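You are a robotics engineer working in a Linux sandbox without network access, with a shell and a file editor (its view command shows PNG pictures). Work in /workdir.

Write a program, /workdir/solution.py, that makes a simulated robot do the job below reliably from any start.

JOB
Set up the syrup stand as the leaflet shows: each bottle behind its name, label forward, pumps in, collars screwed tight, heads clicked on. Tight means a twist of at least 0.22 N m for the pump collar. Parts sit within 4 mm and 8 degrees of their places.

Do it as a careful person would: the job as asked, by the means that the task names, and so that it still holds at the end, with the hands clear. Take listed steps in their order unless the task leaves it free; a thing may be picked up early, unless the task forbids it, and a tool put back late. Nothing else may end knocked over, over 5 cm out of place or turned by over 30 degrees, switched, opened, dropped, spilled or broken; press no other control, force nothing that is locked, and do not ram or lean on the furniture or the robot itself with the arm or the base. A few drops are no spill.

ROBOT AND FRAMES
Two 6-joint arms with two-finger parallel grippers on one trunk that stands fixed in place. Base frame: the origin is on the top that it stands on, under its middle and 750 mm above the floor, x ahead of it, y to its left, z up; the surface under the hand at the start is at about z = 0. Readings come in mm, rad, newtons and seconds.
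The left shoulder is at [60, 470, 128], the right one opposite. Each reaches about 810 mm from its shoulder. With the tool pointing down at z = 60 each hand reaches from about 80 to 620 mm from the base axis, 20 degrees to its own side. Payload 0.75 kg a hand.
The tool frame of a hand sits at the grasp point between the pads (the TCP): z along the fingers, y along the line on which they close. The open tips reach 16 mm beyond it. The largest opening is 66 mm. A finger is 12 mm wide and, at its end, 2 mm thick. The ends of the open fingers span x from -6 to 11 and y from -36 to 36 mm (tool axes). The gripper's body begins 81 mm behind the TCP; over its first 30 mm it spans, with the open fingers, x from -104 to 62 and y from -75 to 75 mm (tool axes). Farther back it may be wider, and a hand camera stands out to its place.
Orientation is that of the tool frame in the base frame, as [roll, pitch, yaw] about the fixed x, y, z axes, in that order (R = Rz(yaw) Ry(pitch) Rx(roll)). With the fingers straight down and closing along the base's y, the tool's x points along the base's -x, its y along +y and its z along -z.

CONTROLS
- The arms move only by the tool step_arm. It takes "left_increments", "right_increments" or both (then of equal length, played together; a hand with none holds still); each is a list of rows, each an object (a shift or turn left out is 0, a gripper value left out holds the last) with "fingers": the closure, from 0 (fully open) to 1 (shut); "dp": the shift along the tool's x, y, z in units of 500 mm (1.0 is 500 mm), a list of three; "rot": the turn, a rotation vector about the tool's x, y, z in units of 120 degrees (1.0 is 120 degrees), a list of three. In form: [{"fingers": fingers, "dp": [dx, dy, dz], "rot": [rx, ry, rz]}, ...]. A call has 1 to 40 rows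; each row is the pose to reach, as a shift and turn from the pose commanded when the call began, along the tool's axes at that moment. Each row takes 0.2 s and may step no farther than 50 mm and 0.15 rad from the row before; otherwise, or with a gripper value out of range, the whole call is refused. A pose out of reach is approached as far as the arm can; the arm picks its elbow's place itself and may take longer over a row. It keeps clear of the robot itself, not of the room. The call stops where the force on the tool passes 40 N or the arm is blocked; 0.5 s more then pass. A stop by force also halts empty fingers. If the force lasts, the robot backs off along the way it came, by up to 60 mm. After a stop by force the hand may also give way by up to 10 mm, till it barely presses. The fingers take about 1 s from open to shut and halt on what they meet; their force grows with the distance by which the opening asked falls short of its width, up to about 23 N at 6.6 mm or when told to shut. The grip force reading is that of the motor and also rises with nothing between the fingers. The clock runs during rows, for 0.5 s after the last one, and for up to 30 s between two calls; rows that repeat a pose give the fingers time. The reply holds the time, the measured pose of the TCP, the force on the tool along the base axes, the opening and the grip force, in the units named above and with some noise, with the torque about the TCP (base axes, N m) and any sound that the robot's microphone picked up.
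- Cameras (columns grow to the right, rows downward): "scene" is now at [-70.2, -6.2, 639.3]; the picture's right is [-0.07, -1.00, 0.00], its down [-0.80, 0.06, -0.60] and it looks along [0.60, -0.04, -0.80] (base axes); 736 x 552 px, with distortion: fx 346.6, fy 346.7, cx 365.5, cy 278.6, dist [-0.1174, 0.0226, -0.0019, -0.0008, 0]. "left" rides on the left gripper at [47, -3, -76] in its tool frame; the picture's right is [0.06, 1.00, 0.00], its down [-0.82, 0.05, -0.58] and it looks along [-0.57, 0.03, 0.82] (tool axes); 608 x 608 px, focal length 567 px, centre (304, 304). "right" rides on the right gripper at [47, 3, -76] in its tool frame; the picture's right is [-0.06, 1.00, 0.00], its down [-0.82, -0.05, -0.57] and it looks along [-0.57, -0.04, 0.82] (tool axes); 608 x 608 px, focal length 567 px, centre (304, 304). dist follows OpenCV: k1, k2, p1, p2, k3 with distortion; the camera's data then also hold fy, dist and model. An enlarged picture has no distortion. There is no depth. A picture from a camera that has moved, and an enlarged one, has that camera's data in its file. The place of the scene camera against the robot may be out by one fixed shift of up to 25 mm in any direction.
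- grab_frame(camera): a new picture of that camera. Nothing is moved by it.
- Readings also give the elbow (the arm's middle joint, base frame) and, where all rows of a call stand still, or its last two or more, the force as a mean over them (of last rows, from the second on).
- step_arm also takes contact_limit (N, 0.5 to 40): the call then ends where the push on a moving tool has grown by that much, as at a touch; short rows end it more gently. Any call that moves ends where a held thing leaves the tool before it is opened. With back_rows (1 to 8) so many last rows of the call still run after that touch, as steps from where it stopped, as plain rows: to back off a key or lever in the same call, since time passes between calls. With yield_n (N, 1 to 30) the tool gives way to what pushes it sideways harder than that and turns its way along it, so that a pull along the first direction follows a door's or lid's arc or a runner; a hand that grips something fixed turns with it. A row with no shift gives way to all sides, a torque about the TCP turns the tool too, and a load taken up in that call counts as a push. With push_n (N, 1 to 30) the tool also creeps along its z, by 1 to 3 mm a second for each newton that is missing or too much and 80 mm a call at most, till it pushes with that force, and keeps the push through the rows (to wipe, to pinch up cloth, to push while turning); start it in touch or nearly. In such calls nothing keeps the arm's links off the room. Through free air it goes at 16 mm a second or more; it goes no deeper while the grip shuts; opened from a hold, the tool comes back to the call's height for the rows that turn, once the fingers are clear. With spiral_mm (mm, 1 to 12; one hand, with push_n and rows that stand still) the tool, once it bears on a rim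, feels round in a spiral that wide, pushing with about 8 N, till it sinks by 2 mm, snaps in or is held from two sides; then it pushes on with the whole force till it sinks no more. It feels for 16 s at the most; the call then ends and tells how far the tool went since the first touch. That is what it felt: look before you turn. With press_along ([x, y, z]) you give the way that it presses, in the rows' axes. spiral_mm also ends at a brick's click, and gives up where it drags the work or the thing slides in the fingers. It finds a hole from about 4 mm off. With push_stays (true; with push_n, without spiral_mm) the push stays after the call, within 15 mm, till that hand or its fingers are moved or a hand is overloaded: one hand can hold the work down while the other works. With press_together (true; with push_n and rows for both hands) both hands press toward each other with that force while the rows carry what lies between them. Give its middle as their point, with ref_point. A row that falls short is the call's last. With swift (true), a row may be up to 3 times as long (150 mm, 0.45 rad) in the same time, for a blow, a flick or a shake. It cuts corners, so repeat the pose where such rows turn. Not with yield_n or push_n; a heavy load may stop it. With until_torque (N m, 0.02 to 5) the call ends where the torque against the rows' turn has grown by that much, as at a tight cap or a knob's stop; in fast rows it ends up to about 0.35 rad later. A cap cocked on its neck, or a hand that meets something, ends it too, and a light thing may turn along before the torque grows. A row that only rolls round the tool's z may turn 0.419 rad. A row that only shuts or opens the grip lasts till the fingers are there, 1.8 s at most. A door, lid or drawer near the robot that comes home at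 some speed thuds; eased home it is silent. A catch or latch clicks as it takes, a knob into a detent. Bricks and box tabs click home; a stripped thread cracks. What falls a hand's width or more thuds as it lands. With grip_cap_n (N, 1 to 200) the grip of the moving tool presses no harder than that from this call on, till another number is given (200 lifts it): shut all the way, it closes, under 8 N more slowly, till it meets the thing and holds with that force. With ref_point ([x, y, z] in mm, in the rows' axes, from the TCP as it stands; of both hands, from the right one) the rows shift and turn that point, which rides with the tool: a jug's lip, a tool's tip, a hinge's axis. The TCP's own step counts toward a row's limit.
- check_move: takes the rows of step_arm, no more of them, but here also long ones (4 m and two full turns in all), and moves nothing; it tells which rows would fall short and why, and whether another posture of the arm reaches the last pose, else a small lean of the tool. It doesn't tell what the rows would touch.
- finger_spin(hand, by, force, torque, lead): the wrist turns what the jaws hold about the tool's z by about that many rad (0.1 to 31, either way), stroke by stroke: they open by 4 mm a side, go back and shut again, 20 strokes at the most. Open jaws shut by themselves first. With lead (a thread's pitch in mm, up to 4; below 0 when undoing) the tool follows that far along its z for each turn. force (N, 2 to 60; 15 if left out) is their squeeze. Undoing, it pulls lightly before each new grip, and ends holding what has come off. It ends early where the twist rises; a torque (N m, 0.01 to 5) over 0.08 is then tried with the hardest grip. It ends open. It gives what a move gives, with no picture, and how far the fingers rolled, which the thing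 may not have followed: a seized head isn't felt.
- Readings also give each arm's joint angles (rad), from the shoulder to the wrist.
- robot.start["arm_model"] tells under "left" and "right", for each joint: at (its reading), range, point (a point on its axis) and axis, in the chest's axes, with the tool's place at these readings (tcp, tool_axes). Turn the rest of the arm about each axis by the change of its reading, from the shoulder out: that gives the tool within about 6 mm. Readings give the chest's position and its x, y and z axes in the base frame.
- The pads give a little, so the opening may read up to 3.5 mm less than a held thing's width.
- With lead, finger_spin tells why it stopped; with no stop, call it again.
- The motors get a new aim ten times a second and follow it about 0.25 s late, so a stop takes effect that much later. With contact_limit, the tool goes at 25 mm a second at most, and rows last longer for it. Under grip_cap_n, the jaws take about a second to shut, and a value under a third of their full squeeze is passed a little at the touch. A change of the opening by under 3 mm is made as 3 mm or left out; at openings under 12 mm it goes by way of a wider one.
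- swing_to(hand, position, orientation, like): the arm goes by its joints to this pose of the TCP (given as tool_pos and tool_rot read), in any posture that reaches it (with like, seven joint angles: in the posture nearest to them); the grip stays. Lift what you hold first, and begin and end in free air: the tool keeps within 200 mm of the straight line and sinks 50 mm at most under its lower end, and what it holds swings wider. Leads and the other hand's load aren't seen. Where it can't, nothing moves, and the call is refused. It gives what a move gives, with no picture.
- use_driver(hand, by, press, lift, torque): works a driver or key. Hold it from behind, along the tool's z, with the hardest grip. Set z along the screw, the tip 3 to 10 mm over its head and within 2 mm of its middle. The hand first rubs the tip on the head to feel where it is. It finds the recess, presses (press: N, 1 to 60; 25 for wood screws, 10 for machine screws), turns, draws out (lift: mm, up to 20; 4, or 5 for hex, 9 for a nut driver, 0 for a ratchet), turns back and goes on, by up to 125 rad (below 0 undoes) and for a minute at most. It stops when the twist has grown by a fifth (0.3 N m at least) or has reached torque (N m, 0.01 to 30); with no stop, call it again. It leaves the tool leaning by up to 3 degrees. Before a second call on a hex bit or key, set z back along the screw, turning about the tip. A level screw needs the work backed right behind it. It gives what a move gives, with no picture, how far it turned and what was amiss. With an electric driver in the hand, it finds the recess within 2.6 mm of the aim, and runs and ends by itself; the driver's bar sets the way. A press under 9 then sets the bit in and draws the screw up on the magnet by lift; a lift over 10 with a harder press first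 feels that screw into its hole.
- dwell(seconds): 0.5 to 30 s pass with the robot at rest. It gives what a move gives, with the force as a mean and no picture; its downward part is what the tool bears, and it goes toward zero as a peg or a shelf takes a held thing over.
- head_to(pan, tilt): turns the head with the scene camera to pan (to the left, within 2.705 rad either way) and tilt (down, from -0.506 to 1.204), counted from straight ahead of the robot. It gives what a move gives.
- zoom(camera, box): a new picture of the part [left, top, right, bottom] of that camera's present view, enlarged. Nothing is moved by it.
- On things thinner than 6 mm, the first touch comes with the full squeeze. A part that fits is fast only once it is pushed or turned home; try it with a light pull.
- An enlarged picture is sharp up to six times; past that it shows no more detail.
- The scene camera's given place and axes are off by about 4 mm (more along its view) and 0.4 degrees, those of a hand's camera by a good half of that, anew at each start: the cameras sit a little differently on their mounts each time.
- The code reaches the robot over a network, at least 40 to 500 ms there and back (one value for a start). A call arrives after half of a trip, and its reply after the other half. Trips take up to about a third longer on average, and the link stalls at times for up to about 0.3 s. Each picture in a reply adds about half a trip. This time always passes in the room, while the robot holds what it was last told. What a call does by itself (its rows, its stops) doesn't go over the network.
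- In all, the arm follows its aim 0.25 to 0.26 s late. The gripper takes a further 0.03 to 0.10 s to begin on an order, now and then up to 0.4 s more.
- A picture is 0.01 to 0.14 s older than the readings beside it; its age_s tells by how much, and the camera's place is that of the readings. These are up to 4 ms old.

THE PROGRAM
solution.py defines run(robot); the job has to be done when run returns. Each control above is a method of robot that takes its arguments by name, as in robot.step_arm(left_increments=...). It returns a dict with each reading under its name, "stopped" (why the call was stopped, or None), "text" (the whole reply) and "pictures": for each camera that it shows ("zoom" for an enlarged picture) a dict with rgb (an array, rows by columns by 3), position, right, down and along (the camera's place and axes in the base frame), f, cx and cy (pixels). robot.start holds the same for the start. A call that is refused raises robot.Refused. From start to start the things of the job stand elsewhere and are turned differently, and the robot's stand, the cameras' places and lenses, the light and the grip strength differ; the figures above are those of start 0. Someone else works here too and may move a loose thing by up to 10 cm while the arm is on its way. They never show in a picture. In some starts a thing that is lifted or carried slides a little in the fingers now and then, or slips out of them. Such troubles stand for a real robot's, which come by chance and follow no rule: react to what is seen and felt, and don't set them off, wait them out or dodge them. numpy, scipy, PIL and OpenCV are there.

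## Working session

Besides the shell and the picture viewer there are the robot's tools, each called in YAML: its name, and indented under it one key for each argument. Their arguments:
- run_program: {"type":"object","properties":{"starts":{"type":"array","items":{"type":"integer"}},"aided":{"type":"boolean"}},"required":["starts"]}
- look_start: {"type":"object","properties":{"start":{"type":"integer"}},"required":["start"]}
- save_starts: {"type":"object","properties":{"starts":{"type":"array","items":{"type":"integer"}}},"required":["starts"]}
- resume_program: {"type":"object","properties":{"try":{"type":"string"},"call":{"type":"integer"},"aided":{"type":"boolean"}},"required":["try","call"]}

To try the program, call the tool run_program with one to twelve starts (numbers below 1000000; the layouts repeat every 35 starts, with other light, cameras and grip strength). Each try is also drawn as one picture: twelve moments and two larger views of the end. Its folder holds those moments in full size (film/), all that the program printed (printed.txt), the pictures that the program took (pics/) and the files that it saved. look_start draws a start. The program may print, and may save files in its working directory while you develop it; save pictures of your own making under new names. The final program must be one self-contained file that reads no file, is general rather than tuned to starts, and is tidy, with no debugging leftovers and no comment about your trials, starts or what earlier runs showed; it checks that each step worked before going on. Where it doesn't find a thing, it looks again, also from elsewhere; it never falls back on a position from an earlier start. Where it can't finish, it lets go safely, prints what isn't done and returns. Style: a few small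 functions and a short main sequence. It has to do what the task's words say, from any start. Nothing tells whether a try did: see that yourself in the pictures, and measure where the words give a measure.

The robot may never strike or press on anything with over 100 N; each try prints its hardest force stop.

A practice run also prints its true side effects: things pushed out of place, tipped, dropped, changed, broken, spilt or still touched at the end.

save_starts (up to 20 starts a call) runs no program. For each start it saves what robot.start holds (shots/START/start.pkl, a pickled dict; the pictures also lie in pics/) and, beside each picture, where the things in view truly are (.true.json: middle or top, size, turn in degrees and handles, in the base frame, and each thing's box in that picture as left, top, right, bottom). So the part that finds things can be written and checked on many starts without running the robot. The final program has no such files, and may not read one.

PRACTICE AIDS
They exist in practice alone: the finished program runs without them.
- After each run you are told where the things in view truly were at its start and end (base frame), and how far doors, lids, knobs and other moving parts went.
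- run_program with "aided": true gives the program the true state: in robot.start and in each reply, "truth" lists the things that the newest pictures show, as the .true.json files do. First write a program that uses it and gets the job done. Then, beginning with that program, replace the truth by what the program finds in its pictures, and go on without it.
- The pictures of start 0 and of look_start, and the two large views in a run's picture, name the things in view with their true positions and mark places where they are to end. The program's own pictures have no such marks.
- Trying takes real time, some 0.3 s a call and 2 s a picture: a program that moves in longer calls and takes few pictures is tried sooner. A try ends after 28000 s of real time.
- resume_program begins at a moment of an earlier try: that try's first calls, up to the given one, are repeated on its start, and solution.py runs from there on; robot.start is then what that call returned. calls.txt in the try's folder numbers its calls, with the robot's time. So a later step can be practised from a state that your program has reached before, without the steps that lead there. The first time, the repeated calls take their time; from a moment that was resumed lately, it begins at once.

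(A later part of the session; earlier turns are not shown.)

View /workdir/tmp/a.png

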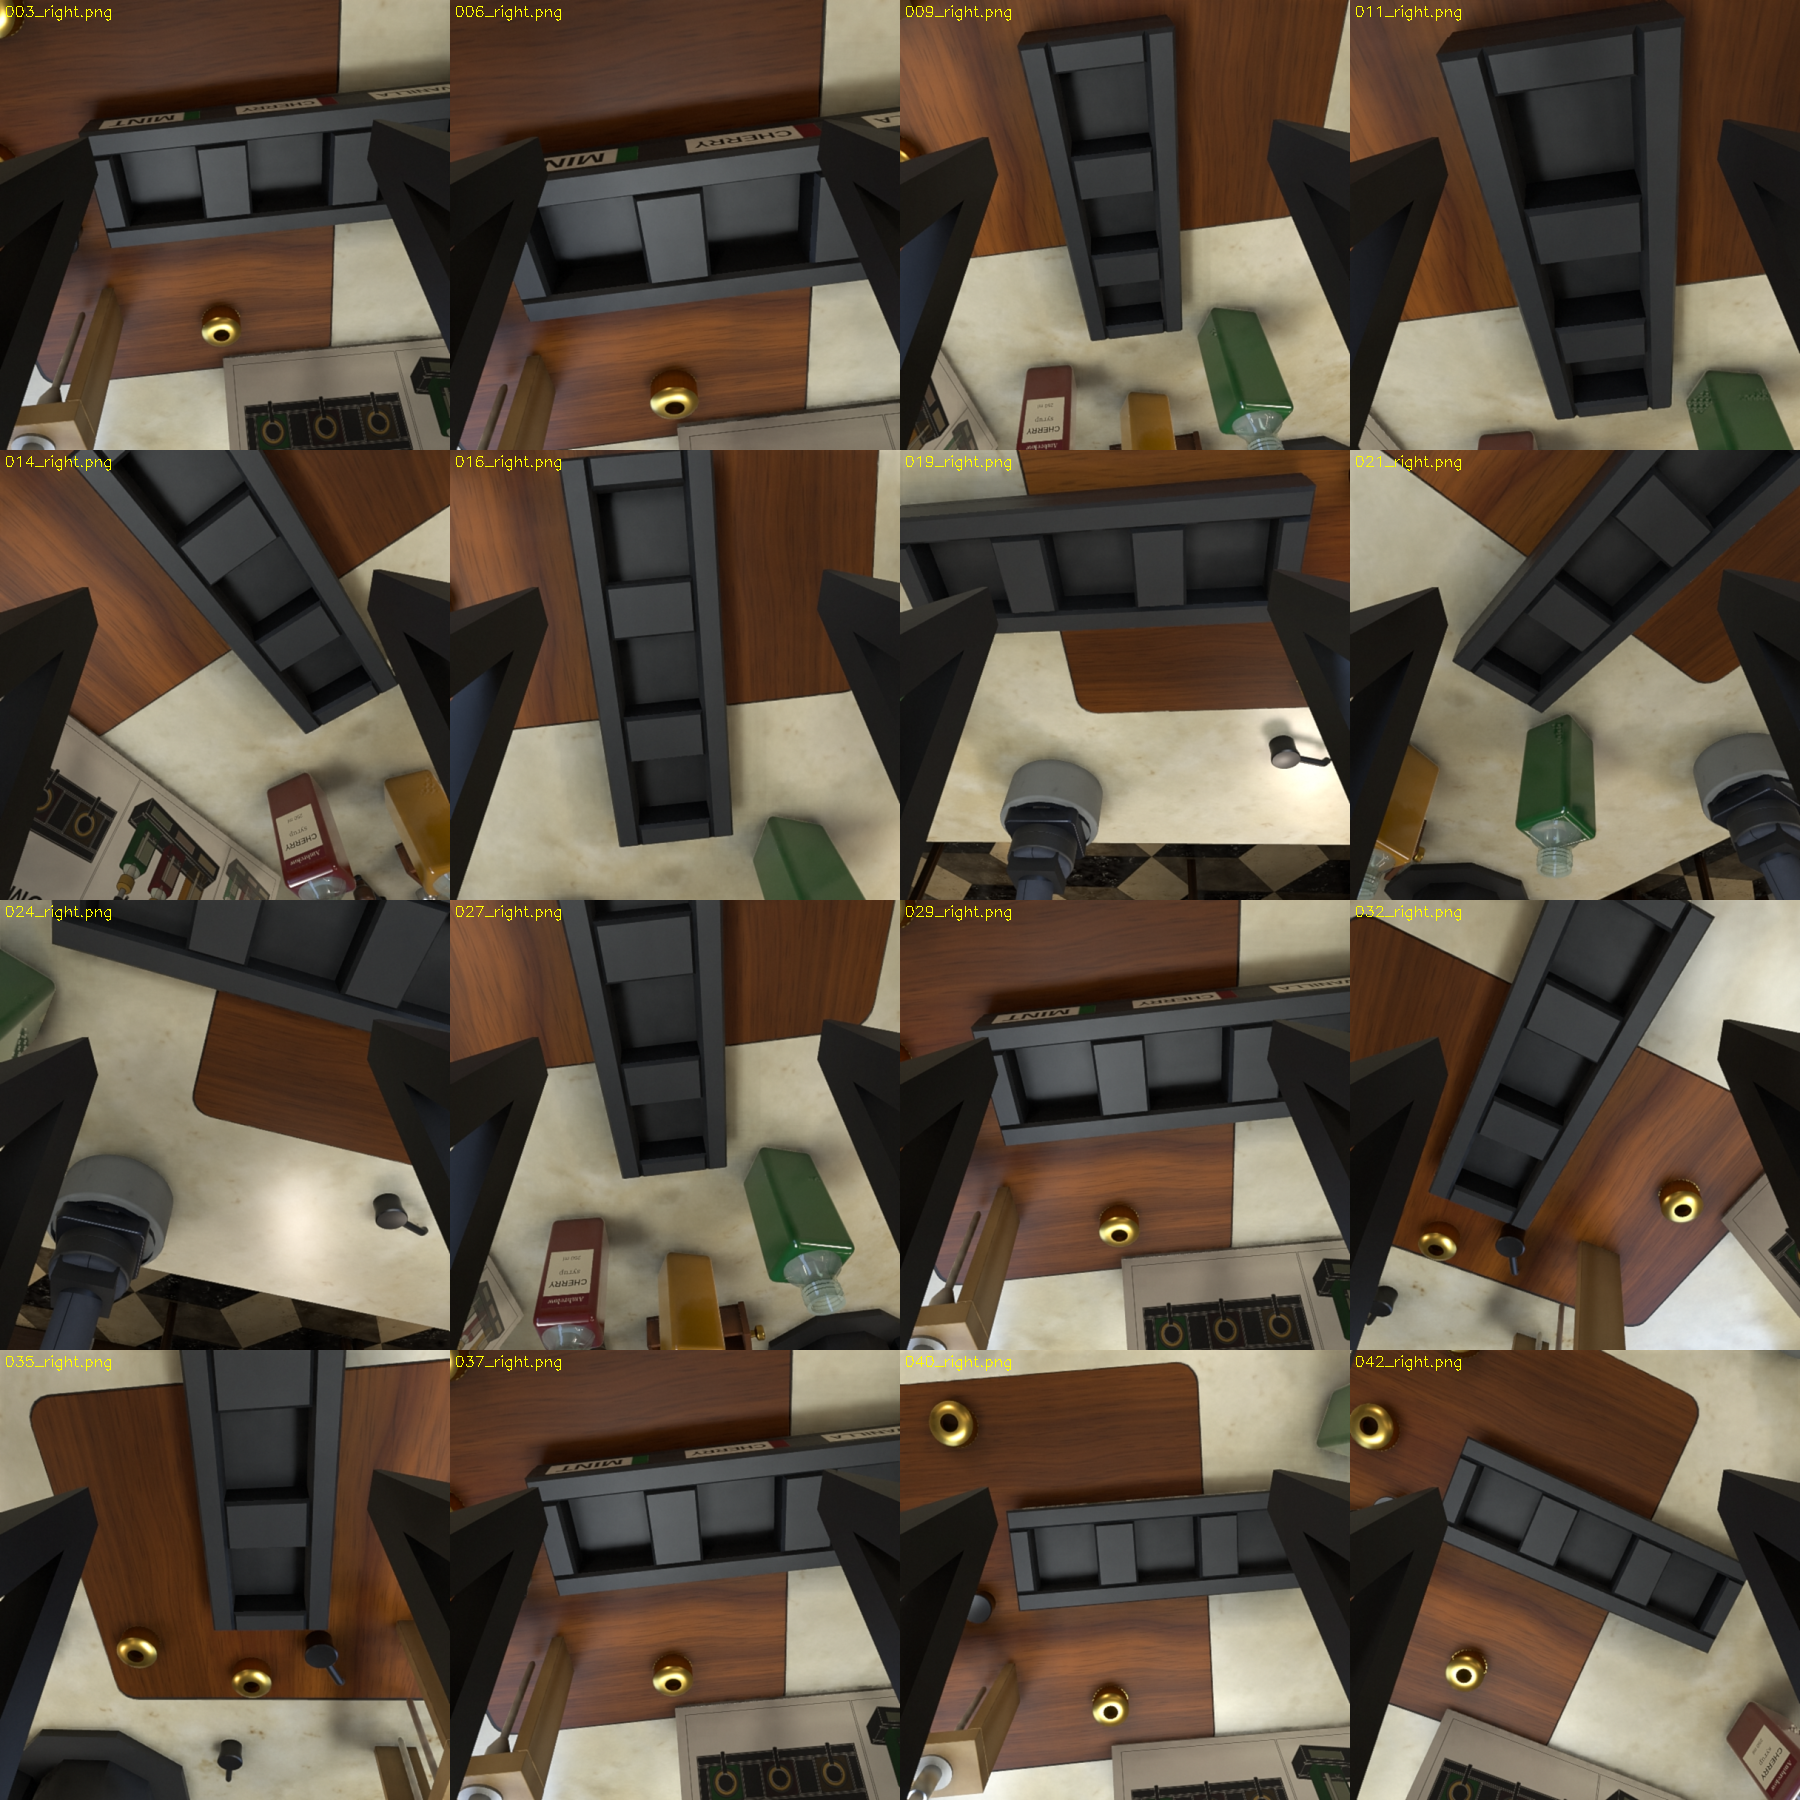

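```bash
cd /workdir; cat > dev/tools.py <<'E'
import numpy as np, cv2, json, pickle
from scipy.spatial.transform import Rotation as Rot
def loadpic(f):
    p=json.load(open(f.replace('.png','.json'))); p={k:(np.array(v) if isinstance(v,list) else v) for k,v in p.items()}
    p['rgb']=cv2.imread(f)[:,:,::-1].copy(); return p
def bright(im,g=0.55):
    return (255*(im/255.)**g).astype(np.uint8)
def show(im,out,s=1):
    if s!=1: im=cv2.resize(im,None,fx=s,fy=s,interpolation=cv2.INTER_CUBIC)
    cv2.imwrite(out,im[:,:,::-1])
def grid(ims,out,cols=3):
    H=max(i.shape[0] for i in ims); W=max(i.shape[1] for i in ims)
    rows=(len(ims)+cols-1)//cols
    m=np.zeros((rows*H,cols*W,3),np.uint8)
    for k,im in enumerate(ims):
        r,c=divmod(k,cols); m[r*H:r*H+im.shape[0],c*W:c*W+im.shape[1]]=im
    cv2.imwrite(out,m[:,:,::-1])
E
python3 -c "
import sys; sys.path.insert(0,'dev')
from tools import *
a=loadpic('runs/006_start0/pics/011_right.png')['rgb']; b=loadpic('runs/004_start0/pics/006_zoom.png')['rgb']
show(bright(b[110:390]),'tmp/a.png',2.4)
show(bright(a[:,100:500]),'tmp/b.png',2)
"
```

```text
(no output)
```

View /workdir/tmp/a.png

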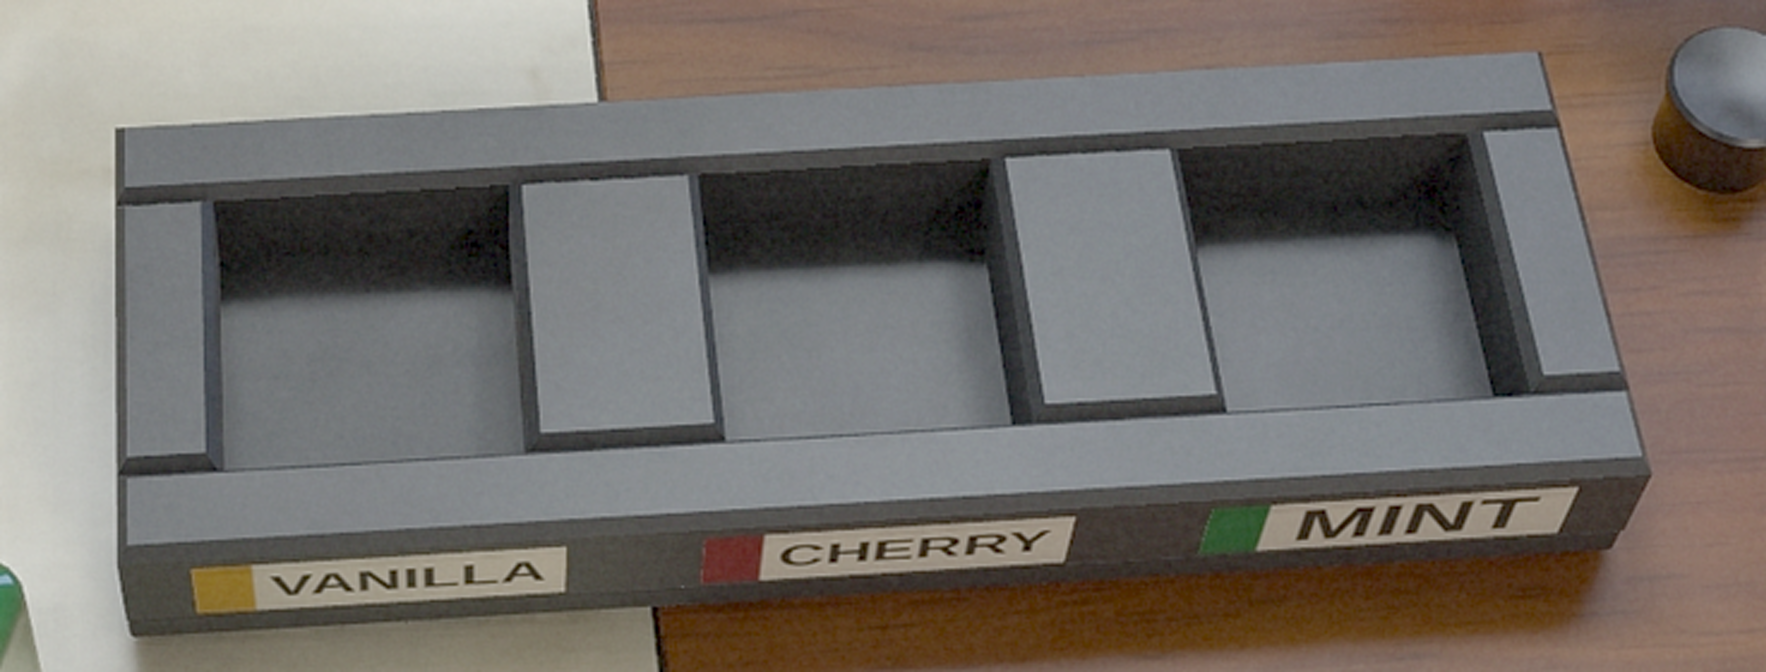

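View /workdir/tmp/b.png

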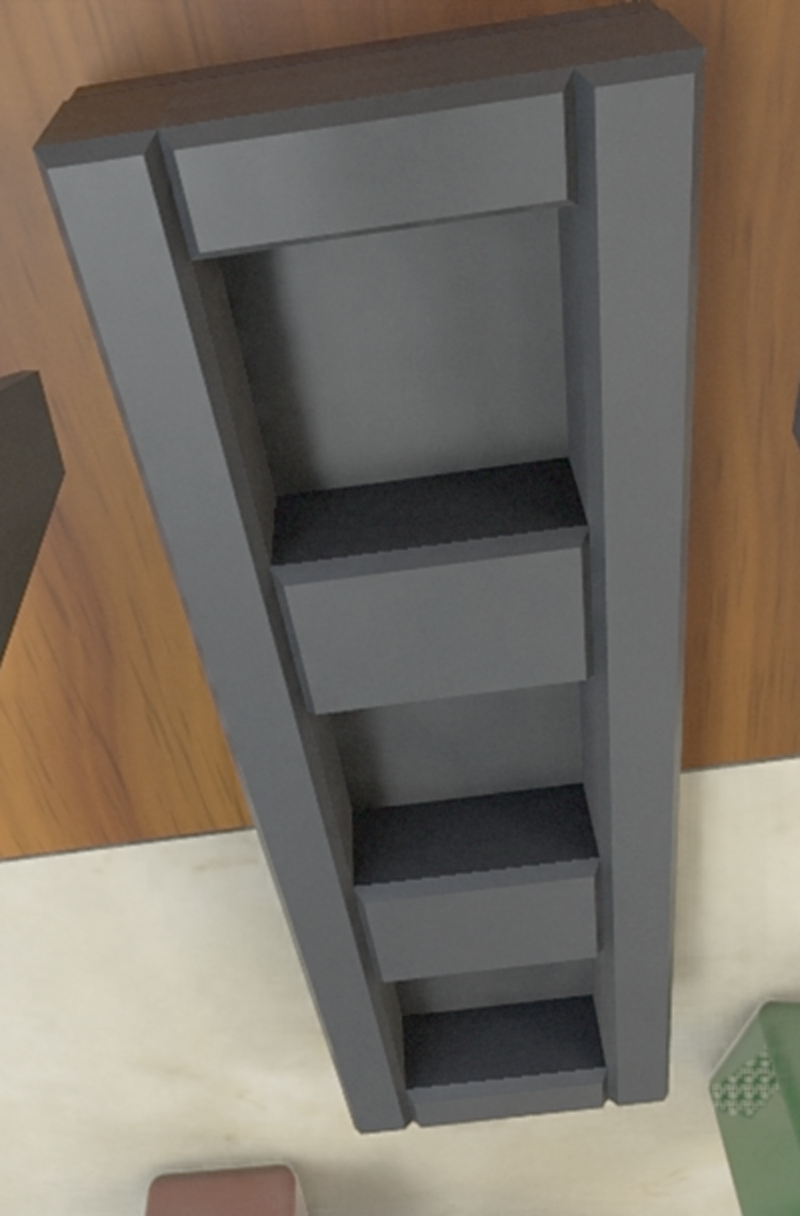

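```bash
cd /workdir; cat > tmp/g.py <<'E'
import sys; sys.path.insert(0,'dev')
from tools import *
p=loadpic('runs/004_start0/pics/006_zoom.png')
def bp(p,u,v,z):
    d=p['along']+(u-p['cx'])/p['f']*p['right']+(v-p['cy'])/p['f']*p['down']
    return p['position']+d*(z-p['position'][2])/d[2]
for g in [[(123,128), (1538,52), (1550,111), (124,187)],[(127,477), (1625,391), (1642,457), (127,546)],[(123,206), (201,201), (206,455), (126,459)],[(522,184), (688,175), (714,423), (539,432)],[(1004,158), (1170,149), (1214,394), (1044,404)],[(1484,131), (1556,127), (1616,371), (1542,376)]]:
    print([tuple(bp(p,u/2.4,v/2.4+110,34)[:2].round(1).tolist()) for u,v in g])
def bpx(p,u,v,x):
    d=p['along']+(u-p['cx'])/p['f']*p['right']+(v-p['cy'])/p['f']*p['down']
    return p['position']+d*(x-p['position'][0])/d[0]
x0=bp(p,127/2.4,546/2.4+110,34)[0]-1.8
for u,v in [(191,570),(251,566),(566,547),(566,592),(255,610),(196,614),(703,540),(764,536),(1075,517),(1065,561),(1214,509),(1269,505),(1579,487),(1564,532),(1200,553),(132,636),(1613,547),(1650,474),(119,563)]:
    print(bpx(p,u/2.4,v/2.4+110,x0).round(1))
E
python3 tmp/g.py
```

```text
[(302.6, 40.5), (301.1, -212.5), (288.7, -211.9), (290.6, 40.4)]
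[(234.7, 40.3), (233.3, -212.2), (221.0, -212.2), (222.3, 40.4)]
[(286.7, 40.6), (286.8, 27.0), (237.9, 27.1), (238.1, 40.4)]
[(286.4, -29.1), (286.2, -58.3), (237.9, -58.2), (238.3, -28.7)]
[(285.8, -114.0), (285.6, -143.4), (237.5, -142.9), (237.6, -114.0)]
[(285.5, -199.3), (285.4, -212.2), (237.1, -211.6), (237.1, -198.9)]
[220.5  30.3  27.3]
[220.5  20.4  27.3]
[220.5 -32.   26.9]
[220.5 -32.1   9.5]
[220.5  20.7  10.3]
[220.5  30.7  10.2]
[220.5 -54.9  26.3]
[220.5 -65.1  26.3]
[ 220.5 -117.5   26. ]
[ 220.5 -117.7    9.1]
[ 220.5 -141.1   25.7]
[ 220.5 -150.4   25.9]
[ 220.5 -203.3   25.2]
[ 220.5 -204.3    7.9]
[ 220.5 -141.     8.9]
[220.5  42.    3.1]
[ 220.5 -214.5    0.6]
[ 220.5 -214.7   28.5]
[220.5  41.9  31.6]
```

```bash
cd /workdir; cat > dev/edge0.py <<'E'
import numpy as np, cv2
from scipy.spatial.transform import Rotation as Rot
from scipy.optimize import least_squares
from scipy import ndimage as ndi
def camR(p): 
    R=np.array([p['right'],p['down'],p['along']]).T
    U,_,V=np.linalg.svd(R); return U@V
def proj(p,P,pos=None,R=None):
    if R is None: pos,R=p['position'],camR(p)
    q=(P-pos)@R
    return q[...,:2]/q[...,2:]*p['f']+[p['cx'],p['cy']]
def stand_edges(c=2.0,step=4,e=17,w=52,H=34):
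    rects=[(26+c,42-c,-128+c,128-c),(-42+c,-26-c,-128+c,128-c)]
    for y0,y1 in [(-128,-111),(-59,-26),(26,59),(111,128)]:
        rects.append((-26+c,26-c,y0+c,y1-c))
    P=[];T=[];N=[]
    for x0,x1,y0,y1 in rects:
        cs=np.array([[x0,y0,H],[x1,y0,H],[x1,y1,H],[x0,y1,H]],float)
        for a,b in zip(cs,np.roll(cs,-1,0)):
            L=np.linalg.norm(b-a); n=max(2,int(L/step)); t=(b-a)/L
            for s in (np.arange(n)+.5)/n:
                P.append(a+(b-a)*s); T.append(t); N.append([t[1],-t[0],0])
    return np.array(P),np.array(T),np.array(N)
def feat(rgb,sig=1.0):
    im=np.log(cv2.GaussianBlur(rgb.astype(np.float32),(0,0),sig)+12)
    return im
def grads(im):
    return cv2.Sobel(im,cv2.CV_32F,1,0,ksize=3)/8,cv2.Sobel(im,cv2.CV_32F,0,1,ksize=3)/8
def samp(im,uv):
    sh=uv.shape[:-1]; m=uv.reshape(-1,1,2).astype(np.float32)
    out=np.concatenate([cv2.remap(im,m[i:i+30000],None,cv2.INTER_LINEAR,borderMode=cv2.BORDER_CONSTANT) for i in range(0,len(m),30000)])
    return out.reshape(sh+im.shape[2:])
def finger_mask(hand):
    m=np.ones((608,608),np.uint8)
    cv2.fillPoly(m,[np.array([[0,210],[125,175],[142,238],[0,608]]),np.array([[608,180],[497,152],[487,218],[608,520]])],0)
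    return m
def normals(p,P,T,pos,R):
    u=proj(p,P,pos,R); t=proj(p,P+T*.5,pos,R)-u; t/=np.linalg.norm(t,axis=1,keepdims=True)
    return u,np.c_[t[:,1],-t[:,0]]
def coarse(p,P,T,pos,R,mask,rng=80):
    gx,gy=grads(feat(p['rgb'],2.0)); K=8
    maps=[]
    for k in range(K):
        a=np.pi*k/K; g=np.sqrt(((gx*np.cos(a)+gy*np.sin(a))**2).sum(2)); g2=np.sqrt(((-gx*np.sin(a)+gy*np.cos(a))**2).sum(2))
        g=np.clip(g-g2,0,None); g=g/(g+0.03)*mask
        maps.append(np.pad(g[::2,::2],rng))
    best=(-1,)
    for roll in np.radians(np.arange(-6,6.1,1.5)):
      for dz in (-10,0,10):
        R1=R@Rot.from_rotvec([0,0,roll]).as_matrix(); pos1=pos+R[:,2]*dz
        u,n=normals(p,P,T,pos1,R1); k=np.round(np.arctan2(n[:,1],n[:,0])/np.pi*K).astype(int)%K
        S=np.zeros((rng+1,rng+1),np.float32)
        for (a,b),kk in zip(np.round(u/2).astype(int),k):
            if -rng//2<=a<304+rng//2-1 and -rng//2<=b<304+rng//2-1:
                S+=maps[kk][b+rng//2:b+rng//2+rng+1,a+rng//2:a+rng//2+rng+1]
        j,i=np.unravel_index(S.argmax(),S.shape)
        if S.max()>best[0]: best=(S.max(),R1,pos1,2*(i-rng//2),2*(j-rng//2))
    _,R1,pos1,du,dv=best
    u=proj(p,P,pos1,R1); ok=(u>0).all(1)&(u<608).all(1)
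    c=P[ok].mean(0); q=(c-pos1)@R1; q2=q+np.array([du,dv,0])*q[2]/p['f']
    dR=Rot.align_vectors([q],[q2])[0].as_matrix()
    return pos1,R1@dR
def refine(p,P,T,pos,R,mask,ranges=(12,8,5,3,2)):
    gx,gy=grads(feat(p['rgb'],0.8))
    for rg in ranges:
        u,n=normals(p,P,T,pos,R); s=np.arange(-rg,rg+.01,.25)
        uv=u[:,None]+s[None,:,None]*n[:,None]
        g=(samp(gx,uv)*n[:,None,None,0]+samp(gy,uv)*n[:,None,None,1])
        G=np.abs(g).mean(2)*np.exp(-.5*(s/rg)**2)
        ok=samp(mask.astype(np.float32),uv).min(1)>.9
        j=G.argmax(1); w=np.clip(G.max(1)/.02,0,1)*ok*(j>0)*(j<len(s)-1)
        tgt=u+s[j,None]*n
        def res(x):
            return ((proj(p,P,pos+x[:3],Rot.from_rotvec(x[3:]/300).as_matrix()@R)-tgt)*n).sum(1)*w
        o=least_squares(res,np.zeros(6),loss='cauchy',f_scale=max(.4,rg/5))
        pos,R=pos+o.x[:3],Rot.from_rotvec(o.x[3:]/300).as_matrix()@R
    return pos,R,np.median(np.abs(o.fun[w>.5])),(w>.5).sum(),o
def draw(p,P,pos,R,s=2,col=(255,255,0),im=None):
    if im is None: im=cv2.resize((255*(p['rgb']/255.)**.6).astype(np.uint8),None,fx=s,fy=s,interpolation=cv2.INTER_CUBIC)
    for a,b in proj(p,P,pos,R):
        if abs(a)<5000 and abs(b)<5000: cv2.circle(im,(int(round(((a+.5)*s-.5)*16)),int(round(((b+.5)*s-.5)*16))),12,col,-1,cv2.LINE_AA,4)
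    return im
E
cat > tmp/c1.py <<'E'
import sys; sys.path.insert(0,'dev')
from tools import *; from edge0 import *
L=pickle.load(open(sys.argv[1]+'/log.pkl','rb'))
P,T,N=stand_edges(); P=P+[263,float(sys.argv[2]),0]
ims=[];out=[]
for e in L['log']:
    p=e['pic']; h=e['cam']; m=finger_mask(h); pos0,R0=p['position'],camR(p)
    pos,R=coarse(p,P,T,pos0,R0,m)
    pos,R,err,n,o=refine(p,P,T,pos,R,m)
    tp=np.array(e['read'][h+'_tool_pos']); tR=Rot.from_euler('xyz',e['read'][h+'_tool_rot']).as_matrix()
    dR=R@R0.T; tp2=pos+dR@(tp-pos0)
    print(np.round(e['read'][h+'_joint angles'],2),'dTCP',(tp2-tp).round(1),'drot',np.degrees(Rot.from_matrix(dR).as_rotvec()).round(2),'tool',np.degrees(tR.T@Rot.from_matrix(dR).as_rotvec()).round(2),'%.2f'%err,n)
    ims.append(draw(p,P,pos,R,.75)); out.append((e['read'],pos0,R0,pos,R,err,n,o.jac.T@o.jac))
grid(ims,'tmp/a.png',4); pickle.dump((L['start']['arm_model'],out),open(sys.argv[1]+'/fit.pkl','wb'))
E
time python3 tmp/c1.py runs/006_start0 -80
```

```text
[ 1.2   0.06  0.    1.59 -0.01  1.5   1.2 ] dTCP [-7.2 -0.8  5.8] drot [ 3.8   5.23 -1.97] tool [-3.79  5.27  1.89] 0.25 279
[ 1.2   0.12  0.    1.78 -0.01  1.25  1.2 ] dTCP [-7.  -0.   5.1] drot [ 3.66  4.77 -3.15] tool [-3.64  4.78  3.15] 0.25 213
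[ 0.89 -0.09  0.    1.81 -0.01  1.45 -0.67] dTCP [-6.9  4.8  2.8] drot [ 4.89  3.14 -2.3 ] tool [-3.21 -4.89  2.2 ] 0.27 380
[ 0.92  0.03  0.    1.96 -0.01  1.15 -0.64] dTCP [-5.2  4.7  3.3] drot [ 4.37  3.09 -3.73] tool [-3.13 -4.32  3.76] 0.27 388
[ 0.99  0.04  0.    1.62 -0.01  1.48 -0.05] dTCP [-6.1  2.7  3.6] drot [ 4.44  3.82 -2.03] tool [-5.55 -1.91  2.01] 0.26 329
[ 1.1   0.3   0.    1.3  -0.17  1.85 -0.48] dTCP [-7.4  1.2 -0.6] drot [ 4.18  4.14 -1.57] tool [-4.46 -4.14  0.04] 0.27 364
[ 0.92  0.29  0.    1.28 -0.01  1.58 -2.22] dTCP [-7.4  2.2  3.9] drot [ 5.24  3.36 -1.73] tool [ 5.23 -3.4   1.69] 0.25 312
[ 0.92  0.29  0.    1.28 -0.01  1.58 -1.44] dTCP [-1.6  9.1 -0.4] drot [ 4.29  5.12 -1.47] tool [-0.58 -6.66  1.41] 0.25 296
[ 1.12  0.39  0.    1.21 -0.01  1.56 -2.36] dTCP [-13.9   2.9   5.2] drot [ 3.89  2.19 -1.68] tool [ 4.4  -0.79  1.66] 0.31 160
[ 1.02  0.12  0.    1.54 -0.01  1.51 -0.55] dTCP [-6.7  3.   3.5] drot [ 4.5   3.74 -2.03] tool [-3.76 -4.52  1.93] 0.27 279
[ 1.19  0.09  0.    1.58 -0.01  1.5   1.19] dTCP [-6.7 -0.6  5.8] drot [ 3.84  5.23 -1.96] tool [-3.83  5.29  1.83] 0.26 275
[ 1.17  0.6   0.    0.8  -0.01  1.76  2.21] dTCP [-5.9 -2.7  6.3] drot [ 4.04  4.89 -0.79] tool [2.19 5.96 0.75] 0.26 350
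[ 1.12  0.41  0.    1.13 -0.01  1.63  2.69] dTCP [-8.4 -0.1  5.2] drot [ 4.07  4.34 -1.49] tool [4.36 4.1  1.35] 0.26 278
[ 1.19  0.08  0.    1.58 -0.01  1.5   1.2 ] dTCP [-6.8 -0.8  5.9] drot [ 3.83  5.2  -1.97] tool [-3.77  5.29  1.83] 0.25 276
[0.98 0.23 0.   1.14 0.3  1.96 1.07] dTCP [-4.6  0.5  8.6] drot [ 4.21  3.94 -0.9 ] tool [-4.25  3.96 -0.59] 0.27 327
[0.99 0.4  0.   0.89 0.21 2.18 0.6 ] dTCP [-3.9 -0.8  5.7] drot [ 4.23  3.71 -0.41] tool [-5.22  1.32 -1.71] 0.26 366
real	0m5.485s
user	0m4.886s
sys	0m0.717s
```

View /workdir/tmp/a.png

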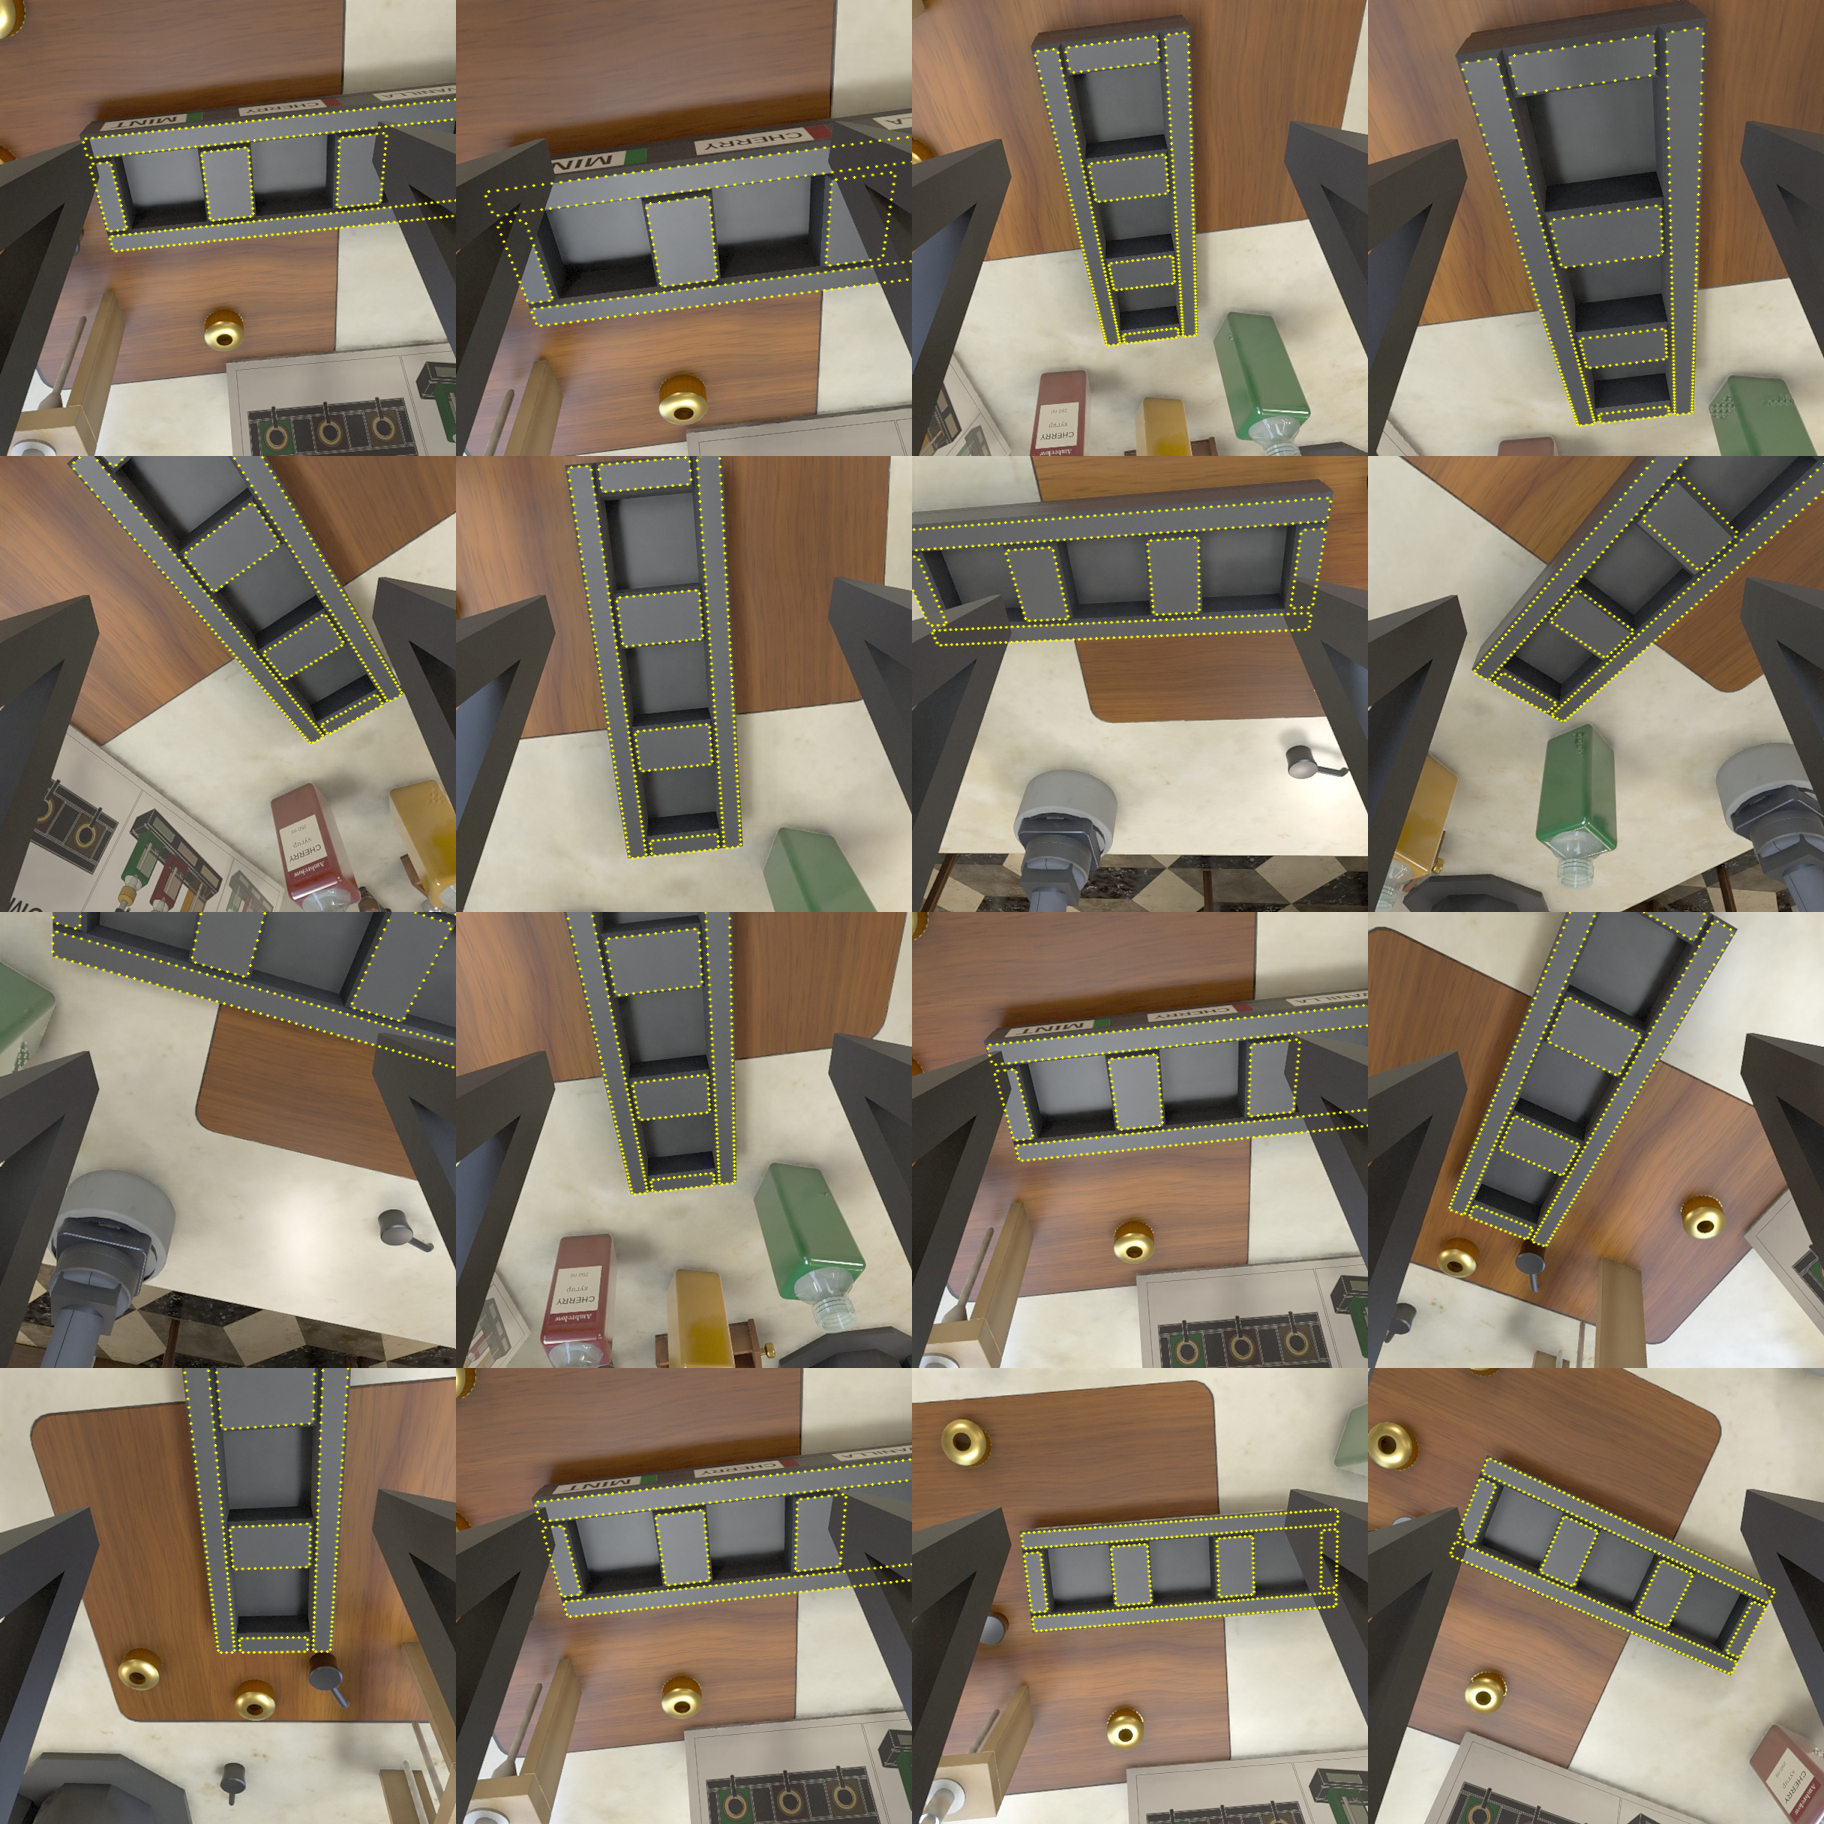

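```bash
cd /workdir; cat > tmp/c2.py <<'E'
import sys; sys.path.insert(0,'dev')
from tools import *; from edge0 import *
np.set_printoptions(suppress=True,linewidth=200)
am,out=pickle.load(open(sys.argv[1]+'/fit.pkl','rb'))
h='right'; m=am[h]; J=[0,1,3,4,5,6]
def fk(q):
    R=np.eye(3); t=np.zeros(3)
    for k,j in enumerate(J):
        a=np.array(m['axis'][j]); a/=np.linalg.norm(a); c=np.array(m['point'][j])+[0,0,128]
        Rj=Rot.from_rotvec(a*(q[k]-m['at'][j])).as_matrix()
        t=t+R@(c-Rj@c); R=R@Rj
    return R@(np.array(m['tcp'])+[0,0,128])+t, R@np.array(m['tool_axes']).T
D=[]
for r,pos0,R0,pos,R,err,n,H in out:
    q=np.array(r[h+'_joint angles'])[J]; tp=np.array(r[h+'_tool_pos']); tR=Rot.from_euler('xyz',r[h+'_tool_rot']).as_matrix()
    p,Q=fk(q)
    print('fk-read',(p-tp).round(1),np.degrees(Rot.from_matrix(Q@tR.T).as_rotvec()).round(2),'cam in tool',(tR.T@(pos0-tp)).round(1),np.degrees(Rot.from_matrix(tR.T@R0).as_rotvec()).round(2))
    D.append((q,tR.T@(pos0-tp),tR.T@R0,pos,R,H,tp,tR))
c0=np.median([d[1] for d in D],0); C0=Rot.from_matrix([d[2] for d in D]).mean().as_matrix()
def model(x,q,mode):
    p,Q=fk(q+x[:6]/300)
    pos=p+Q@(c0+x[6:9]); R=Q@Rot.from_rotvec(x[9:12]/300).as_matrix()@C0
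    if mode>=1:
        B=Rot.from_rotvec(x[15:18]/300).as_matrix(); o=np.array([60,-470,128]); pos=B@(pos-o)+o+x[12:15]; R=B@R
    return pos,R
for mode in (0,1):
    def res(x,raw=False):
        r=[]
        for q,_,_,pos,R,H,_,_ in D:
            p,Q=model(x,q,mode); d=np.r_[p-pos,300*Rot.from_matrix(Q@R.T).as_rotvec()]
            if raw: r.append(np.r_[d[:3],np.degrees(d[3:]/300)])
            else: r+=list(np.linalg.cholesky(np.linalg.inv(np.linalg.inv(H)*100+np.eye(6)*.1)).T@d)
        return np.array(r) if raw else np.r_[r,x[6:9]/3,x[9:12]/2,x[12:]/30]
    o=least_squares(res,np.zeros(18),loss='soft_l1'); x=o.x
    print('dq',np.degrees(x[:6]/300).round(2),'cam',x[6:9].round(1),np.degrees(x[9:12]/300).round(2),'base',x[12:15].round(1),np.degrees(x[15:]/300).round(2))
    print(res(x,True).round(2))
E
python3 tmp/c2.py runs/006_start0
```

```text
fk-read [0.3 0.3 0.2] [ 0.15 -0.02  0.03] cam in tool [ 46.9   1.9 -75.7] [-27.04 -28.36  90.13]
fk-read [ 0.2 -0.1  0.4] [ 0.07 -0.17  0.03] cam in tool [ 47.1   2.3 -75.3] [-26.98 -28.52  90.19]
fk-read [-0.1  0.1 -0.4] [-0.09  0.07  0.07] cam in tool [ 47.6   2.7 -75.6] [-27.   -28.52  90.19]
fk-read [-0.2  0.  -0.2] [-0.01  0.08 -0.02] cam in tool [ 47.8   2.7 -75.7] [-27.02 -28.57  90.24]
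fk-read [ 0.4 -0.1  0.2] [ 0.13 -0.01 -0.02] cam in tool [ 47.4   2.2 -75.6] [-27.08 -28.52  90.16]
fk-read [-0.3  0.1 -0.2] [-0.03  0.08  0.02] cam in tool [ 47.6   2.7 -75.6] [-26.94 -28.59  90.14]
fk-read [-0.2  0.1  0.3] [ 0.01 -0.09 -0.08] cam in tool [ 47.1   3.3 -76. ] [-26.78 -28.55  90.2 ]
fk-read [-0.   0.1 -0.2] [-0.02 -0.01  0.04] cam in tool [ 47.6   3.1 -76. ] [-26.89 -28.63  90.14]
fk-read [-0.2 -0.  -0.2] [-0.   -0.02  0.05] cam in tool [ 47.    3.5 -75.7] [-26.74 -28.59  90.08]
fk-read [-0.2 -0.2 -0.3] [-0.08 -0.   -0.02] cam in tool [ 47.8   3.  -75.9] [-26.94 -28.6   90.19]
fk-read [0.2 0.3 0.1] [ 0.03 -0.05  0.04] cam in tool [ 46.8   2.2 -75.9] [-26.95 -28.48  90.2 ]
fk-read [ 0.4 -0.5  0.1] [ 0.01 -0.   -0.07] cam in tool [ 46.4   2.7 -75.9] [-26.85 -28.38  90.21]
fk-read [ 0.1 -0.   0. ] [ 0.02 -0.04 -0.08] cam in tool [ 46.2   3.  -75.7] [-26.83 -28.4   90.39]
fk-read [-0.1  0.2 -0.3] [ 0.02 -0.01  0.1 ] cam in tool [ 47.1   2.1 -75.5] [-27.01 -28.44  90.17]
fk-read [ 0.1 -0.3  0.4] [ 0.06  0.02 -0.02] cam in tool [ 46.8   2.  -76. ] [-26.92 -28.35  90.18]
fk-read [0.2 0.  0. ] [ 0.11 -0.05  0.01] cam in tool [ 47.4   2.3 -75.6] [-26.98 -28.43  90.16]
dq [-1.46 -1.34  0.87  5.43 -0.99  0.15] cam [ 0.3 -1.6  1.7] [ 0.09 -0.19  0.02] base [0. 0. 0.] [0. 0. 0.]
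[[-3.54  2.99 -3.   -0.52 -0.97 -0.22]
 [-2.03  1.97 -1.46 -0.45 -0.85 -0.21]
 [-0.51  1.61 -0.82 -0.31  0.05 -0.01]
 [-0.39  0.68 -0.63 -0.12 -0.1  -0.1 ]
 [-1.55  0.86 -0.28 -0.12 -0.31 -0.18]
 [ 0.35  1.21  0.98 -0.29 -0.   -0.08]
 [ 0.69  5.14  1.11 -0.77  0.2   0.09]
 [-6.23 -3.77  5.65  0.22 -1.63 -0.2 ]
 [ 9.23  2.31 -1.68 -0.34  2.21  0.01]
 [ 0.05  1.54 -0.18 -0.36  0.04 -0.06]
 [-4.1   2.89 -3.19 -0.53 -1.02 -0.17]
 [-1.97  4.98 -0.42 -0.88 -0.64  0.05]
 [-0.25  4.24  0.17 -0.68 -0.    0.14]
 [-4.    2.87 -3.29 -0.59 -0.93 -0.12]
 [-4.12  1.09  0.27 -0.18 -0.56  0.03]
 [-1.98  1.07  1.34 -0.11 -0.44  0.05]]
dq [-1.35  0.73 -0.07  5.34 -1.23  0.22] cam [-0.6 -1.2  0.3] [ 0.11 -0.    0.01] base [-2.1 -6.2  1.3] [ 1.16 -0.04  0.  ]
[[-1.93  1.91 -1.63 -0.23 -0.56 -0.18]
 [-0.98  0.93 -0.33 -0.16 -0.44 -0.14]
 [ 2.05  0.08  0.03 -0.07  0.5   0.05]
 [ 0.91 -0.34 -0.3   0.11  0.34 -0.02]
 [ 0.82 -0.27  0.4   0.08  0.16 -0.13]
 [ 1.15  0.48 -0.11 -0.14  0.27  0.01]
 [ 2.03  2.11 -0.31 -0.34  0.47  0.11]
 [-4.88 -6.03  4.16  0.52 -1.32 -0.18]
 [ 9.02 -0.39 -2.41  0.06  2.33  0.03]
 [ 1.53  0.49 -0.02 -0.19  0.39 -0.01]
 [-2.48  1.77 -1.97 -0.24 -0.6  -0.13]
 [-1.11  1.78 -1.48 -0.42 -0.27  0.06]
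 [ 0.76  1.15 -0.35 -0.16  0.3   0.15]
 [-2.38  1.75 -2.05 -0.3  -0.52 -0.08]
 [ 0.12 -1.3   0.03  0.16  0.06  0.  ]
 [ 1.49 -0.93 -0.04  0.15  0.13  0.04]]
```

```bash
cd /workdir; cat > tmp/g2.py <<'E'
import sys; sys.path.insert(0,'dev')
from tools import *; from edge0 import *
L=pickle.load(open('runs/006_start0/log.pkl','rb'))['log']; am,out=pickle.load(open('runs/006_start0/fit.pkl','rb'))
ims=[]
for k,sl in ((3,np.s_[0:900,300:1500]),(7,np.s_[100:1000,400:1600])):
    p=L[k]['pic']; pos,R=out[k][3:5]
    P,T,N=stand_edges(step=2); P=P+[263,-80,0]
    im=draw(p,P,pos,R,3)
    P,T,N=stand_edges(c=0,H=31,step=2); P=P+[263,-80,0]
    im=draw(p,P,pos,R,3,(255,0,0),im)
    P,T,N=stand_edges(c=0,H=4,step=4); P=P+[263,-80,0]
    im=draw(p,P,pos,R,3,(0,255,255),im)
    ims.append(im[sl])
grid(ims,'tmp/a.png',1)
E
python3 tmp/g2.py
```

```text
(no output)
```

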